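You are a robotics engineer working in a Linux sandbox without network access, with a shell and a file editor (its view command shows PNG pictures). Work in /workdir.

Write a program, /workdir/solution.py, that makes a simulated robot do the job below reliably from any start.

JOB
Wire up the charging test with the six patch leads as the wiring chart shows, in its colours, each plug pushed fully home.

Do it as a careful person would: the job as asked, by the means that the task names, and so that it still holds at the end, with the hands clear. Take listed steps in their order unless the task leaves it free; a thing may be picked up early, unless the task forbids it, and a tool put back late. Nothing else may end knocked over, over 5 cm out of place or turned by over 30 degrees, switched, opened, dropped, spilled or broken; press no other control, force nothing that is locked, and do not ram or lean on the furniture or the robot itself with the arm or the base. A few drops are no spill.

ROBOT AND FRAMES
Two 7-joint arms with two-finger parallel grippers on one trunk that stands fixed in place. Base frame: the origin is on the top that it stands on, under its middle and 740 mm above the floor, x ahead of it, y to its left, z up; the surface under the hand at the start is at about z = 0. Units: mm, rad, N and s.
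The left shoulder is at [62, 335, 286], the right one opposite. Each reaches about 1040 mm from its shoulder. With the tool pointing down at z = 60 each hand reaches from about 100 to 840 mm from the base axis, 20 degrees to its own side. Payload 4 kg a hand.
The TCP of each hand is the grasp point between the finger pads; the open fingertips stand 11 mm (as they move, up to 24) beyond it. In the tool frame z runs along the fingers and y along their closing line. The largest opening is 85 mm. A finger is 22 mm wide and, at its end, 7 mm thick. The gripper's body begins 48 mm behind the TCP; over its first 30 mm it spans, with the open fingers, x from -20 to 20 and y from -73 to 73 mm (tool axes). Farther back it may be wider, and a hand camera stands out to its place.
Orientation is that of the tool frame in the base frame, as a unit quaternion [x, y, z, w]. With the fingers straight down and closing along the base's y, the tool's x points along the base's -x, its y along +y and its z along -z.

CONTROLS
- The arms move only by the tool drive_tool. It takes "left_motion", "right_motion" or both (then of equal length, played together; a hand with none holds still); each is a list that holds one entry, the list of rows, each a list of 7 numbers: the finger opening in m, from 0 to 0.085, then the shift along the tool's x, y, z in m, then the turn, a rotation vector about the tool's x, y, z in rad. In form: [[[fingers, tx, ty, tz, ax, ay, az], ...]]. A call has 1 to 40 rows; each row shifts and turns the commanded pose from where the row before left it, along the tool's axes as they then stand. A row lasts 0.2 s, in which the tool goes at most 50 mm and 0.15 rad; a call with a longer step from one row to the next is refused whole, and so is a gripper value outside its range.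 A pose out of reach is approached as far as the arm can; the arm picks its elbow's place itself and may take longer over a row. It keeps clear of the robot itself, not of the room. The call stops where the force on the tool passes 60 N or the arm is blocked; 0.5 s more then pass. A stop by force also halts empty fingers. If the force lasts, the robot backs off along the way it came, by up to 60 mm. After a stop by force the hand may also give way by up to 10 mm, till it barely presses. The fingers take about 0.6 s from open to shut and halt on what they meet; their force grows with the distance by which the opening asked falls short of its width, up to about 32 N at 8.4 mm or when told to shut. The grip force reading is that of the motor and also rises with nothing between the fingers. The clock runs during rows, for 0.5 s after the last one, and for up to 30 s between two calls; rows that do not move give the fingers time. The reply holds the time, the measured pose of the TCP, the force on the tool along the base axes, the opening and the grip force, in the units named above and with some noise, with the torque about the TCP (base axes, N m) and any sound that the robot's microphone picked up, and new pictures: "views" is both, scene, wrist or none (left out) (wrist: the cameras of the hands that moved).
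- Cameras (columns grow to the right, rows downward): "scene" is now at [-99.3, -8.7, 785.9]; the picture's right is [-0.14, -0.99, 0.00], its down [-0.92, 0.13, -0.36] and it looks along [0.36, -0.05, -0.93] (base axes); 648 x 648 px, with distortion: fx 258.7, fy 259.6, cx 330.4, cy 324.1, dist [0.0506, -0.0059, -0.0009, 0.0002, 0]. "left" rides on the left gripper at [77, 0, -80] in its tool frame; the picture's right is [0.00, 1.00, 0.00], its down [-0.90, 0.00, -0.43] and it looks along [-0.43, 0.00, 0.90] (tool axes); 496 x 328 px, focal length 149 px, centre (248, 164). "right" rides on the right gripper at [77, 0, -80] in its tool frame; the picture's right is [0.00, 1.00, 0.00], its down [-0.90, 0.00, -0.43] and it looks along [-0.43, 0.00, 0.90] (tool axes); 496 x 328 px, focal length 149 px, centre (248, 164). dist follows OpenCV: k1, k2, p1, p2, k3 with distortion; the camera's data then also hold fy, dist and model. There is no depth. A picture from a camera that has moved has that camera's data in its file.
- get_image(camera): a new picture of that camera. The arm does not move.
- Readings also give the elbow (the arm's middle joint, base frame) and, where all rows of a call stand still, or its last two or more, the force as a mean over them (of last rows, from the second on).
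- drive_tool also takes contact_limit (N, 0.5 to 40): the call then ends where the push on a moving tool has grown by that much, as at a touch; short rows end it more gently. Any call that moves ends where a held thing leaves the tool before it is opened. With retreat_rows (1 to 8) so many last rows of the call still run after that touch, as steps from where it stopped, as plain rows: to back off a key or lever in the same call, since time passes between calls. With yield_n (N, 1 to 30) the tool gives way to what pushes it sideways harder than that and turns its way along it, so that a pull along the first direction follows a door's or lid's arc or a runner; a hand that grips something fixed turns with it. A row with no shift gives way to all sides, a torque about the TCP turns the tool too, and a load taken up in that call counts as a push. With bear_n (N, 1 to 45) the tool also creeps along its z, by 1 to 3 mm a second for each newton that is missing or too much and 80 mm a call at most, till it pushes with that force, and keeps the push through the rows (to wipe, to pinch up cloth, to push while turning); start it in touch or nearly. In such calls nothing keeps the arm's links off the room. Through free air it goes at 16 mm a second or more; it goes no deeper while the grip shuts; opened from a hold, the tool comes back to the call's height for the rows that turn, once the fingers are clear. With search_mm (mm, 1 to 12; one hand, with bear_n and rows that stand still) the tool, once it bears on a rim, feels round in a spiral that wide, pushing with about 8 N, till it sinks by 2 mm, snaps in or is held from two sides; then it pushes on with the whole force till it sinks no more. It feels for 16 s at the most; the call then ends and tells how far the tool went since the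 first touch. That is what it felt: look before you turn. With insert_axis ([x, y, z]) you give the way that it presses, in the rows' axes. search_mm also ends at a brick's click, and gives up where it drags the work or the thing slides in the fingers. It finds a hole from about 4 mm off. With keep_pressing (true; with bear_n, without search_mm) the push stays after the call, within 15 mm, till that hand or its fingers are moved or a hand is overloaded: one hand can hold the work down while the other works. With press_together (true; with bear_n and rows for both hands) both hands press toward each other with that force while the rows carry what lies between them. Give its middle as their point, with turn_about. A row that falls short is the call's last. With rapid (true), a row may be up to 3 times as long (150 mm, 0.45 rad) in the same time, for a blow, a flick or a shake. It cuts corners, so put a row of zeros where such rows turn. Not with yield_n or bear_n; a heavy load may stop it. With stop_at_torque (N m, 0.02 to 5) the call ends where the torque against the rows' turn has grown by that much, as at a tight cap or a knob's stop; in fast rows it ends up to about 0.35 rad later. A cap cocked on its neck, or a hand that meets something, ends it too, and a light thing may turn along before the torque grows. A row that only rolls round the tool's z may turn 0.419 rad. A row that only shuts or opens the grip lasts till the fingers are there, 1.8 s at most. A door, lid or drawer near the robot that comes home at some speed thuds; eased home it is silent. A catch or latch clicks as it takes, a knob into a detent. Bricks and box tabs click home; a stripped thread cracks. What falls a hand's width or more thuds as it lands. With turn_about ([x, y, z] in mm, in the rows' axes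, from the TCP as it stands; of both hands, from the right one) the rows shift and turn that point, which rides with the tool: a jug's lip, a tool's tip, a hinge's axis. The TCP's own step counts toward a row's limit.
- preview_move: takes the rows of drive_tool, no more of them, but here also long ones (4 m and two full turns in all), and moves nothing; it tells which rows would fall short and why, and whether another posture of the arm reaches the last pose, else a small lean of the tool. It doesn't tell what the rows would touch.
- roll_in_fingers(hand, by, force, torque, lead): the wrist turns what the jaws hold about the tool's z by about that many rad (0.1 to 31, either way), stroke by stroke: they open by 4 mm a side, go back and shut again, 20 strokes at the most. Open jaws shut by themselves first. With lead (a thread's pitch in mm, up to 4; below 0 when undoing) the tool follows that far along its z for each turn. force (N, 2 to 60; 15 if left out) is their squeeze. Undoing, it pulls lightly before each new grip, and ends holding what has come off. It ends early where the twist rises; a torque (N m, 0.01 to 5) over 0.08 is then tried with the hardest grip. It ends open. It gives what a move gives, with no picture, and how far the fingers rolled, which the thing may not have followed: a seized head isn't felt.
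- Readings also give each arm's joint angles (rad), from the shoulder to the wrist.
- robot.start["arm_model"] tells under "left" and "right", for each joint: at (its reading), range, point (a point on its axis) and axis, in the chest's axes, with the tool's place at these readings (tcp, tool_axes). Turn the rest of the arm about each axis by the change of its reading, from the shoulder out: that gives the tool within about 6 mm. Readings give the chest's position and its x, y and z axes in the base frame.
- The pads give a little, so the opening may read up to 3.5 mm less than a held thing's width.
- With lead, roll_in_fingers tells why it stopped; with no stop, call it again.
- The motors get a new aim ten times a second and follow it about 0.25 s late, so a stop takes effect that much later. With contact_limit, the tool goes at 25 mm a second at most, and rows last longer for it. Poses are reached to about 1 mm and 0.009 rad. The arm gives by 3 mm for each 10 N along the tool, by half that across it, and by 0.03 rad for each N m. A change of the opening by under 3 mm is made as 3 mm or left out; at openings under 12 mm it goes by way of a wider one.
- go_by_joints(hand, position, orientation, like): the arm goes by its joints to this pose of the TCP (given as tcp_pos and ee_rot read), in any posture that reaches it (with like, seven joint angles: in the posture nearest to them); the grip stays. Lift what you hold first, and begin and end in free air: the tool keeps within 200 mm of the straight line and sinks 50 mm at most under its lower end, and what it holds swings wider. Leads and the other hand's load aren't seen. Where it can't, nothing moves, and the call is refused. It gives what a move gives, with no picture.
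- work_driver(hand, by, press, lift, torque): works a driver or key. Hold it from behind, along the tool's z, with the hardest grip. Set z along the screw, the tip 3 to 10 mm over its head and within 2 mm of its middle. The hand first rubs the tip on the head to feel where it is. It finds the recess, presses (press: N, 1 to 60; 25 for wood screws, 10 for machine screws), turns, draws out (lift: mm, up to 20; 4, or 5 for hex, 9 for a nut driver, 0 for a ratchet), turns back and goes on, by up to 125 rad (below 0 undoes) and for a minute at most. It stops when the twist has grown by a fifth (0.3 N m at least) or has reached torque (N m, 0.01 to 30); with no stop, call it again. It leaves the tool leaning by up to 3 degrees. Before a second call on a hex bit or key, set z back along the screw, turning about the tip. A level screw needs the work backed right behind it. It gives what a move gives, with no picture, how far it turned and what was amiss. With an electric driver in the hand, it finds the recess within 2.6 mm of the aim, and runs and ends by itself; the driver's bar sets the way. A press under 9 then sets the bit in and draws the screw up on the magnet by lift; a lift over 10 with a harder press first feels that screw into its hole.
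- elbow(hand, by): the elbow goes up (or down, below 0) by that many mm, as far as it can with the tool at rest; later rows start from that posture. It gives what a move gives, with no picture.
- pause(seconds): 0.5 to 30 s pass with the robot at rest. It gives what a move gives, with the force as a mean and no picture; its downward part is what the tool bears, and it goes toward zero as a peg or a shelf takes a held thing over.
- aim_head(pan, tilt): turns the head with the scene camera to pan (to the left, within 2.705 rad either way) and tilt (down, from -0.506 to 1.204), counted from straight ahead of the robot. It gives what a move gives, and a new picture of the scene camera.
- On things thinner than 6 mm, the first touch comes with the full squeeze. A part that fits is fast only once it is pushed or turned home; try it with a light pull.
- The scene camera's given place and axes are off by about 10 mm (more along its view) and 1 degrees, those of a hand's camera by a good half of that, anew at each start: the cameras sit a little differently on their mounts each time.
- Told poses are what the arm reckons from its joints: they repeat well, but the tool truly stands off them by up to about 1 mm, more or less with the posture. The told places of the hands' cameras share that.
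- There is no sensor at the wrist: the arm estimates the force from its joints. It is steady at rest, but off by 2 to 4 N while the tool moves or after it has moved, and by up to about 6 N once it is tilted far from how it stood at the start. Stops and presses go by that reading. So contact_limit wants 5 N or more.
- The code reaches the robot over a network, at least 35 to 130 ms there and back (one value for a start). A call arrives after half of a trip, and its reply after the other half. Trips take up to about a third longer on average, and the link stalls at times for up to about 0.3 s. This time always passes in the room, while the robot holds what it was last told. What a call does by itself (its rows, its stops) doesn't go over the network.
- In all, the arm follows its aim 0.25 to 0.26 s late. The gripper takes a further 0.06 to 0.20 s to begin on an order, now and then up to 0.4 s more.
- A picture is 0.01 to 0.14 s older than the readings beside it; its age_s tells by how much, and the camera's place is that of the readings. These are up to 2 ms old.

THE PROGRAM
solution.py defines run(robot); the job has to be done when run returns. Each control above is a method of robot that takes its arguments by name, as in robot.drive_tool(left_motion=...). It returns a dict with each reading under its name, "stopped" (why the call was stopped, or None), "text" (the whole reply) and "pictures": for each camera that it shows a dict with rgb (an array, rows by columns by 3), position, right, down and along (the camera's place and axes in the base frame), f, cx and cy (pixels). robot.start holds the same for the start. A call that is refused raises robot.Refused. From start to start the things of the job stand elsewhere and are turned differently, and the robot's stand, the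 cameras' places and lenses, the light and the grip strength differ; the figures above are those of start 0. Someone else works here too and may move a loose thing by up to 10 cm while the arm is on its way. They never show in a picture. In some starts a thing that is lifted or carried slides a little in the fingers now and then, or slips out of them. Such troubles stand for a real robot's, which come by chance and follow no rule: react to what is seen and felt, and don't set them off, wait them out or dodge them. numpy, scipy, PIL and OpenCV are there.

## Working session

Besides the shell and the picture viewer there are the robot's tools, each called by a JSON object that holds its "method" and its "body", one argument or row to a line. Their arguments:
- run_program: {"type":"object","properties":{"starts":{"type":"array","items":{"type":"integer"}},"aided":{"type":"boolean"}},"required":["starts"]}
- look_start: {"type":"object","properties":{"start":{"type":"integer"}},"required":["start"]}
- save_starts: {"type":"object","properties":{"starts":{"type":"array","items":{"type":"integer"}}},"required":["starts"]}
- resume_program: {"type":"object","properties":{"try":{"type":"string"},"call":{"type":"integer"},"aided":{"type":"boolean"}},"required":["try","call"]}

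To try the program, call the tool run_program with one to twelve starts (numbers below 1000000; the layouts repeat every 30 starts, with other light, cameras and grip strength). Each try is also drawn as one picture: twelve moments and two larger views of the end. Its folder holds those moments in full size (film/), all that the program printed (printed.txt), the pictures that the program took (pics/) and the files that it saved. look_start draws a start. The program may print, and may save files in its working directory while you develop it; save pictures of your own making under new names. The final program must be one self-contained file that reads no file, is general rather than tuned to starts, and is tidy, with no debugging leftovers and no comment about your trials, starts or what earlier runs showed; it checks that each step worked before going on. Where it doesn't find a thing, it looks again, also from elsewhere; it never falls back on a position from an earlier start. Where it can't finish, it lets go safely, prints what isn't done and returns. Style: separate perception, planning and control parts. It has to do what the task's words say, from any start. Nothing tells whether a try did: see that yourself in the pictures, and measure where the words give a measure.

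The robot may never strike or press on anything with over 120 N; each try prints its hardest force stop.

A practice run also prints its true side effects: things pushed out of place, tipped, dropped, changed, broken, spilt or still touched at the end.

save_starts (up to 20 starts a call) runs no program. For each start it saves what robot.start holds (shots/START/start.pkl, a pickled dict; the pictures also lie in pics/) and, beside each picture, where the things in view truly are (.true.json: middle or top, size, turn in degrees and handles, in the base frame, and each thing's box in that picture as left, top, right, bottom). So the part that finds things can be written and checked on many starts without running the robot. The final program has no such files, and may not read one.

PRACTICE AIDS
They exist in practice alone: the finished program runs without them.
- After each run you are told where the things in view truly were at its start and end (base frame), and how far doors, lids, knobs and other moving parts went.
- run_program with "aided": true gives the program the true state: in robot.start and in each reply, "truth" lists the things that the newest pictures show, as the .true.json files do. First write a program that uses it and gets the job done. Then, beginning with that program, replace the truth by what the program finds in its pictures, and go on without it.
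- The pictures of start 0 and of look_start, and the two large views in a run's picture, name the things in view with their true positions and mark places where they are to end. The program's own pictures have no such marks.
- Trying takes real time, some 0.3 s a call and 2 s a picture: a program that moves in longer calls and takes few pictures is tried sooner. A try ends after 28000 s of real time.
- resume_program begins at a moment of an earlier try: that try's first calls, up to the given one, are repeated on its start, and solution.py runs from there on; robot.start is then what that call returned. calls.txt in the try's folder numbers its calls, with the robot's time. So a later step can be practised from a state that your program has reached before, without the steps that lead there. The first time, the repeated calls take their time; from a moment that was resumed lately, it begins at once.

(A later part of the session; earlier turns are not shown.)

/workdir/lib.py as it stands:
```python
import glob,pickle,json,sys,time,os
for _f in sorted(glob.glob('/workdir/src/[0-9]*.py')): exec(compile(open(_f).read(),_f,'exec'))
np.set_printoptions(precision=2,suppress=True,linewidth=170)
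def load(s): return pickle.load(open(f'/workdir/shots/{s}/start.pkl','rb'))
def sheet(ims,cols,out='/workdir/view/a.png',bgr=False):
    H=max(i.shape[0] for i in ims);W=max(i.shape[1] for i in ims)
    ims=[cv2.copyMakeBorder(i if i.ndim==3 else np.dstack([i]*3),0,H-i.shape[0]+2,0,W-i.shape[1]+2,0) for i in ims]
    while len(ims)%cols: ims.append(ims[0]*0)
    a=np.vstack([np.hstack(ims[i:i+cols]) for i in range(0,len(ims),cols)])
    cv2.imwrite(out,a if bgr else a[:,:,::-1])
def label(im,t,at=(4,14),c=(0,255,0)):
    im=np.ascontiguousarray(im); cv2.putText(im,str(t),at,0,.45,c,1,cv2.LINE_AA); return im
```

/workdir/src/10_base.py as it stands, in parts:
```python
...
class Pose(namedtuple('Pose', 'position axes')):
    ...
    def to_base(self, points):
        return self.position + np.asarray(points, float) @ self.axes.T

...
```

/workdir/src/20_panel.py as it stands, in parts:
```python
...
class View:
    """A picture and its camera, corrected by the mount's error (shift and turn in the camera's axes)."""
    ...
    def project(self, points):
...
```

```bash
cd /workdir; for d in $(ls -d runs/* | tail -3); do echo $d; cat $d/printed.txt; done
```

```text
runs/014_start1
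[420. 240.   0.]
hand fit 0.8496492641357083 [423.   213.     0.02] [420. 240.   0.]
right (-50, 75, 100, 0, 30, 0) 1 [0, 1, 3, 4, 5, 6, 7, 8] [425.15 209.06  -0.01] [ 0.    0.46 -0.62 -0.47  1.54  2.28]
right (-30, 65, 95, 35, 30, 0) 2 [8, 2, 3, 4, 1] [419.09 214.4   -0.01] [ 5.23 -1.6  -5.57  5.41  2.56  1.82]
right (-120, 65, 95, -25, 30, 0) 3 [0, 2, 3, 4, 5] [418.15 214.55  -0.  ] [ 4.49 -1.61 -5.58  5.05  6.85 -0.98]
right (-150, 60, 130, 0, 10, 0) 4 [5, 0, 2, 3] [417.4  215.15   0.  ] [ 4.35 -1.68 -5.7   4.9  10.52 -3.44]
right (-150, 75, 100, 0, 35, -20) 5 [0, 1, 2, 3, 4, 5, 6] [417.57 214.92  -0.  ] [ 4.29 -1.69 -5.71  4.95  9.53 -2.6 ]
right (-60, 65, 140, 0, 45, 15) 6 [0, 1, 4, 5, 6, 2, 3, 7, 8, 9, 10, 11, 12] [417.54 215.02   0.  ] [ 4.28 -1.69 -5.74  5.02 10.23 -3.04]
t 26.9
left (-50, 75, 100, 0, 30, 0) 1 [0, 1, 2, 3, 5, 7, 8, 9, 10, 11, 12] [417.58 215.02  -0.  ] [-4.04 -7.56  2.66  3.71  5.77 -3.12]
left (-30, 65, 95, 35, 30, 0) 2 [0, 1, 5, 6, 7, 8] [417.59 215.08  -0.  ] [-3.96 -7.27  2.58  5.36  5.88 -3.19]
left (-120, 65, 95, -25, 30, 0) 3 [3, 4, 5, 6, 7, 9, 10, 11, 12, 13] [417.71 215.26   0.  ] [-4.01 -7.13  2.82  4.83  6.12 -3.58]
left (-150, 60, 130, 0, 10, 0) 4 [5, 6, 7, 10, 11, 12, 13, 2, 3, 4, 9] [417.62 215.26   0.  ] [-3.98 -7.13  2.73  4.78  6.21 -3.58]
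left (-150, 75, 100, 0, 35, -20) 5 [9, 11, 12, 13, 2, 3, 4, 5, 6, 8, 10] [417.59 215.3    0.  ] [-4.02 -7.18  2.71  4.73  6.47 -3.63]
left (-60, 65, 140, 0, 45, 15) 6 [0, 1, 2, 3, 4, 5, 6, 7, 8, 9, 10, 11] [417.63 215.27   0.  ] [-4.05 -7.15  2.69  4.98  6.44 -3.53]
t 63.6
left 307.6325082047289 -300 True [90.16 -0.16  0.  ] [ 307.9 -267.1  150.3] [1.162, 0.942, -0.031, 0.864, 0.024, 1.333, 0.382] 68.5
left 150 -300 True [ 60.12 -11.95  -0.25] [ 193.2 -249.7  135.7] [1.138, 0.742, -0.229, 1.379, 0.01, 0.883, 0.789] 70.6
left 307.6325082047289 0 True [59.9  -0.1   0.06] [335.8  24.9 150.9] [0.702, 0.442, -0.176, 1.855, 0.096, 0.853, 1.171] 73.3
right 150 0 True [-29.91   0.06  -0.22] [198.1 -53.1 150.3] [0.628, 0.3, -0.581, 2.155, 0.237, 0.752, 1.257] 91.3
right 307.6325082047289 300 True [-29.91   0.06  -0.22] [357.8 246.7 149.7] [0.942, 0.997, -0.436, 0.826, 0.368, 1.382, 1.356] 94.2
right 150 300 True [-29.98 -12.26   0.05] [225.7 231.4 136. ] [0.894, 0.855, -0.56, 1.262, 0.234, 1.068, 1.237] 96.1
runs/014_start17
[440.   297.5   -0.03]
hand fit 0.8709231935228066 [441.5  312.5   -0.03] [440.   297.5   -0.03]
right (-50, 75, 100, 0, 30, 0) 1 [0, 5, 7, 8, 9, 10, 11, 12] [445.08 312.31  -0.04] [ 0.   -0.85  1.15  0.72  1.92  2.86]
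right (-30, 65, 95, 35, 30, 0) 2 [10, 8, 9, 5, 4] [449.39 323.78  -0.04] [11.32  0.82  4.99  8.05  3.36  1.83]
right (-120, 65, 95, -25, 30, 0) 2 [10, 8, 9, 5, 4] [449.39 323.78  -0.04] [11.32  0.82  4.99  8.05  3.36  1.83]
right (-150, 60, 130, 0, 10, 0) 2 [10, 8, 9, 5, 4] [449.39 323.78  -0.04] [11.32  0.82  4.99  8.05  3.36  1.83]
right (-150, 75, 100, 0, 35, -20) 3 [4, 5, 6] [441.56 314.9   -0.03] [-1.16  0.17  8.35  5.75 15.26 -5.05]
right (-60, 65, 140, 0, 45, 15) 4 [11, 9, 10, 8, 7, 6, 5] [435.3  313.21  -0.03] [-3.05 -0.67  7.4   9.02  3.24 -5.65]
right (-50, 75, 100, 0, 30, 0) 5 [5, 3, 7, 8, 9, 10, 11, 12, 13] [420.1  314.64  -0.01] [ -3.9   -5.78   5.15   1.72  -8.11 -11.56]
right (-30, 65, 95, 35, 30, 0) 6 [3, 4, 5, 7, 10, 11] [419.48 314.95  -0.  ] [ -3.55  -6.18   5.16  -0.05  -9.02 -11.44]
t 29.4
left (-50, 75, 100, 0, 30, 0) 1 [2, 3, 4, 5, 6, 7, 9, 10, 11, 12, 13] [419.63 314.9   -0.  ] [ 0.65 -1.08  2.3   1.    1.51 -6.96]
left (-30, 65, 95, 35, 30, 0) 2 [1, 2, 3, 6, 7, 8] [419.67 314.85  -0.  ] [ 0.58 -0.01  2.34  6.06  1.92 -7.26]
left (-120, 65, 95, -25, 30, 0) 3 [7, 10, 12, 13, 8] [419.32 314.77  -0.  ] [ 0.28 -0.03  2.3   6.17  2.87 -7.9 ]
left (-150, 60, 130, 0, 10, 0) 4 [6, 10, 11, 12, 13, 3, 4, 5, 7, 8] [418.92 314.91  -0.  ] [ 0.13  0.01  2.36  6.31  4.11 -8.61]
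left (-150, 75, 100, 0, 35, -20) 5 [12, 13, 4, 5, 6, 7, 8, 11] [418.92 314.93  -0.  ] [ 0.19  0.03  2.34  6.55  4.12 -8.48]
left (-60, 65, 140, 0, 45, 15) 6 [0, 1, 2, 3, 4, 5, 6, 7, 8, 9, 10, 11, 12, 13] [418.91 314.9   -0.  ] [ 0.2  -0.02  2.31  6.54  4.03 -8.46]
t 66.0
left 308.90771810224436 -300 True [-0.11  0.   -0.23] [ 365.8 -225.4  149.9] [0.883, 0.955, -0.476, 0.93, 0.394, 1.33, 1.873] 69.3
left 150 -300 True [-0.11  0.11 -0.23] [ 207.2 -224.6  150.1] [1.065, 0.812, -0.492, 1.241, 0.382, 1.176, 1.573] 71.2
left 308.90771810224436 0 True [-0.    0.    0.11] [365.6  75.  150.7] [0.305, 0.468, -0.534, 1.89, 0.309, 0.866, 2.147] 74.0
right 150 0 True [-29.8   -0.05  -0.25] [199.   46.  149.8] [0.822, 0.476, -0.541, 1.881, 0.311, 0.871, 1.105] 90.5
right 308.90771810224436 300 True [-89.82 -12.18  -0.14] [308.5 288.  136.9] [1.03, 0.871, -0.251, 1.114, 0.129, 0.977, 0.339] 93.3
right 150 300 True [-60.12 -11.85   0.31] [193.4 299.6 136.2] [1.114, 0.867, -0.377, 1.157, 0.176, 1.002, 0.668] 95.4
runs/014_start3
[365. 165.   0.]
hand fit 0.5883998166226472 [338.   181.5    0.07] [365. 165.   0.]
right (-50, 75, 100, 0, 30, 0) 1 [3, 4, 5, 6, 7, 8, 9] [369.46 164.34  -0.01] [ 0.    4.62 -6.12 -4.15  3.2   4.89]
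right (-30, 65, 95, 35, 30, 0) 2 [6, 8, 3, 1, 0] [368.03 164.38  -0.  ] [-0.04  5.42 -7.16  1.97  3.33  5.26]
right (-120, 65, 95, -25, 30, 0) 2 [6, 8, 3, 1, 0] [368.03 164.38  -0.  ] [-0.04  5.42 -7.16  1.97  3.33  5.26]
right (-150, 60, 130, 0, 10, 0) 3 [4, 5, 2, 3] [366.73 165.2    0.  ] [-0.75  5.09 -7.55  1.72  9.33  1.4 ]
right (-150, 75, 100, 0, 35, -20) 4 [0, 2, 3, 4] [366.73 165.17   0.  ] [-0.79  5.13 -7.58  2.09  9.19  1.37]
right (-60, 65, 140, 0, 45, 15) 5 [0, 1, 2, 3, 4, 5, 6, 7, 8, 9, 10, 11] [367.07 164.99   0.  ] [-0.68  5.31 -7.41  2.09  8.44  2.05]
right (-50, 75, 100, 0, 30, 0) 6 [0, 1, 4, 5, 6, 7, 8, 9, 10] [367.06 165.03   0.  ] [-0.68  5.29 -7.44  2.16  8.51  2.04]
t 38.5
left (-50, 75, 100, 0, 30, 0) 1 [5, 6, 7, 8, 9, 10, 11] [367.13 165.01   0.  ] [  0.83  -0.12 -11.6   -0.33   5.5   -4.46]
left (-30, 65, 95, 35, 30, 0) 2 [2, 1, 4, 5, 6] [367.35 165.09   0.  ] [  1.07   0.17 -11.57   0.61   5.93  -4.54]
left (-120, 65, 95, -25, 30, 0) 3 [2, 3, 4, 5, 8, 9, 10, 11, 12, 13] [367.38 165.14   0.  ] [  1.11   0.2  -11.49   0.51   5.75  -4.53]
left (-150, 60, 130, 0, 10, 0) 4 [0, 3, 9, 10, 1, 2, 4, 8, 11, 12, 13] [367.46 165.08   0.  ] [  1.11   0.19 -11.52   0.48   4.9   -4.07]
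left (-150, 75, 100, 0, 35, -20) 5 [2, 3, 4, 5, 7, 8, 9, 10, 11, 12, 13] [367.53 164.98   0.  ] [  1.06   0.27 -11.52   0.5    4.7   -3.94]
left (-60, 65, 140, 0, 45, 15) 6 [0, 1, 2, 3, 4, 5, 6, 7, 8, 9, 10] [367.6  165.01   0.  ] [  1.11   0.33 -11.51   0.58   4.66  -3.9 ]
t 76.8
left 257.599179516825 -300 True [ 90.01 -11.78  -0.08] [ 257.6 -288.3  135.3] [1.187, 0.817, -0.084, 1.204, -0.005, 0.927, 0.337] 81.8
left 150 -300 True [ 59.84 -12.09  -0.06] [ 193.8 -300.2  135.2] [1.162, 0.853, -0.264, 1.161, 0.063, 0.993, 0.744] 83.9
left 257.599179516825 0 True [60.   -0.06 -0.1 ] [286.7 -25.7 149.5] [0.843, 0.466, -0.222, 1.826, 0.131, 0.864, 0.969] 86.8
right 150 0 True [ 0.   -0.34 -0.34] [206.9 -76.4 150.4] [0.513, 0.276, -0.632, 2.196, 0.236, 0.742, 1.84] 105.4
right 257.599179516825 300 True [-0.    0.11 -0.11] [314.4 226.4 151.3] [0.923, 0.906, -0.513, 1.047, 0.417, 1.283, 1.758] 108.5
right 150 300 True [-0.    0.11  0.  ] [206.7 224.7 150.4] [1.063, 0.815, -0.501, 1.236, 0.389, 1.185, 1.566] 110.3
```

```bash
cd /workdir; cat > t.py <<'EOF'
from lib import *
ims=[]
for s in (1,3,17):
    L=pickle.load(open(f'runs/014_start{s}/log.pkl','rb'))
    ims+=[v[1]['rgb'][::-1,::-1] for v in L['views']]
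sheet(ims,4)
EOF
python3 t.py
```

```text
(no output)
```

View /workdir/view/a.png

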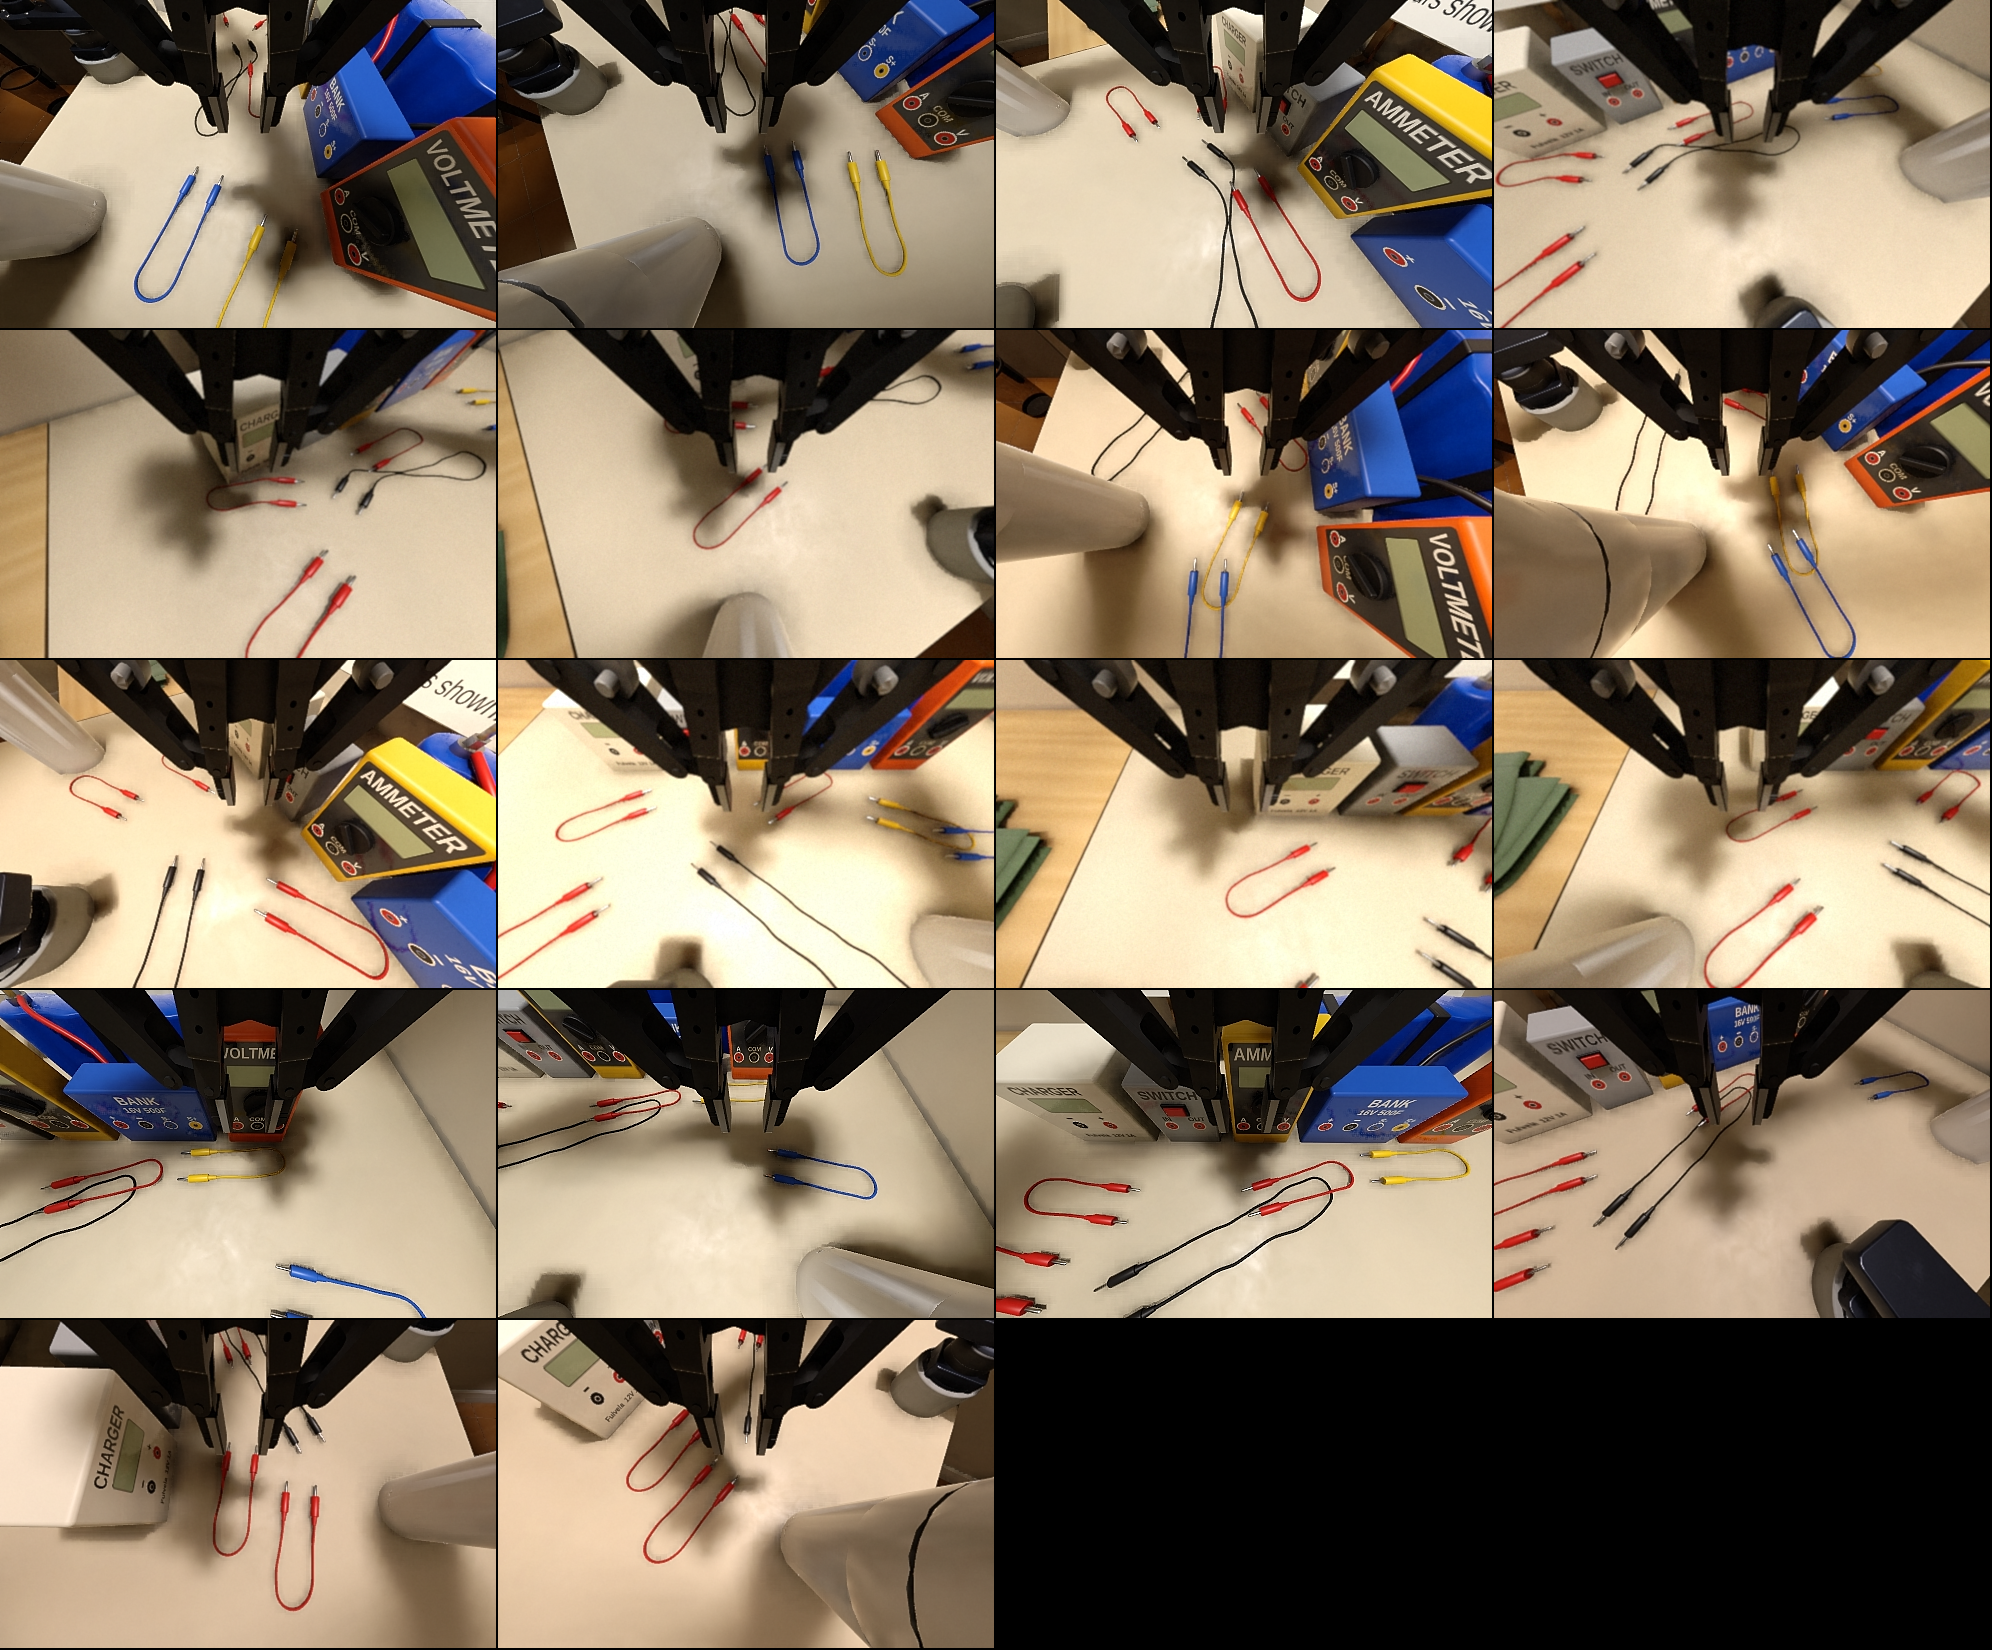

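```bash
cd /workdir; cat > t.py <<'EOF'
from lib import *
ims=[]
def truth_plugs(tr):
    out=[]
    for t in tr:
        if 'plug' in t['name']: out.append((t['name'].split()[0],np.array(t['centre'])))
    return out
for s in (1,17):
    L=pickle.load(open(f'runs/014_start{s}/log.pkl','rb'))
    T=truth_plugs(L['log'][-1][4].get('truth') or L['views'][0][4])
    c=[]
    for name,pic,*_ in L['sightings']+L['views']:
        v=View(pic,L['mounts'][name])
        for col,p in T:
            px=v.project(p);d=(p-v.position)@v.axes[:,2]
            if d>30 and 40<px[0]<456 and 30<px[1]<185: c.append((np.linalg.norm(p-v.position),col,v,px))
    c.sort(key=lambda e:e[0]);n={}
    for d,col,v,px in c:
        if n.get(col,0)<(3 if col=='red' else 1):
            n[col]=n.get(col,0)+1
            im=cv2.getRectSubPix(v.rgb,(80,80),tuple(px.round()));ims.append(label(cv2.resize(im,None,fx=4,fy=4,interpolation=cv2.INTER_CUBIC),round(d)))
sheet(ims,5,'view/b.png')
ims=[]
def cyl(x,y,r,z0,z1): return np.array([(x+r*np.cos(a),y+r*np.sin(a),z) for a in np.linspace(0,6.28,24) for z in (z0,z1)])
for s,k in ((1,0),(1,1),(3,2),(17,3),(17,5),(1,3)):
    L=pickle.load(open(f'runs/014_start{s}/log.pkl','rb'))
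    name,pic,p,R,_=L['views'][k];v=View(pic,L['mounts'][name]);im=cv2.resize((255*(v.rgb/255)**.6).astype('u1'),None,fx=1.3,fy=1.3)
    for pts,c in ((cyl(0,0,48,0,80),(0,255,0)),(cyl(60,330,48,0,170),(0,255,0)),(cyl(60,-330,48,0,170),(0,255,0)),(Pose(p,R).to_base([(x*sx,y*sy,z) for x,y,z in ((11,22,24),(20,47,-22),(20,73,-56)) for sx in (-1,1) for sy in (-1,1)]),(255,0,255))):
        cv2.polylines(im,[cv2.convexHull((v.project(pts)*1.3).astype(np.int32))],True,c)
    for z in range(0,200,20):
        for x in (0,60):
            q=v.project([x,0,z])*1.3;cv2.circle(im,tuple(q.astype(int)),2,(255,0,0) if x else (0,255,255),-1)
    ims.append(im)
sheet(ims,3)
EOF
python3 t.py
```

```text
(no output)
```

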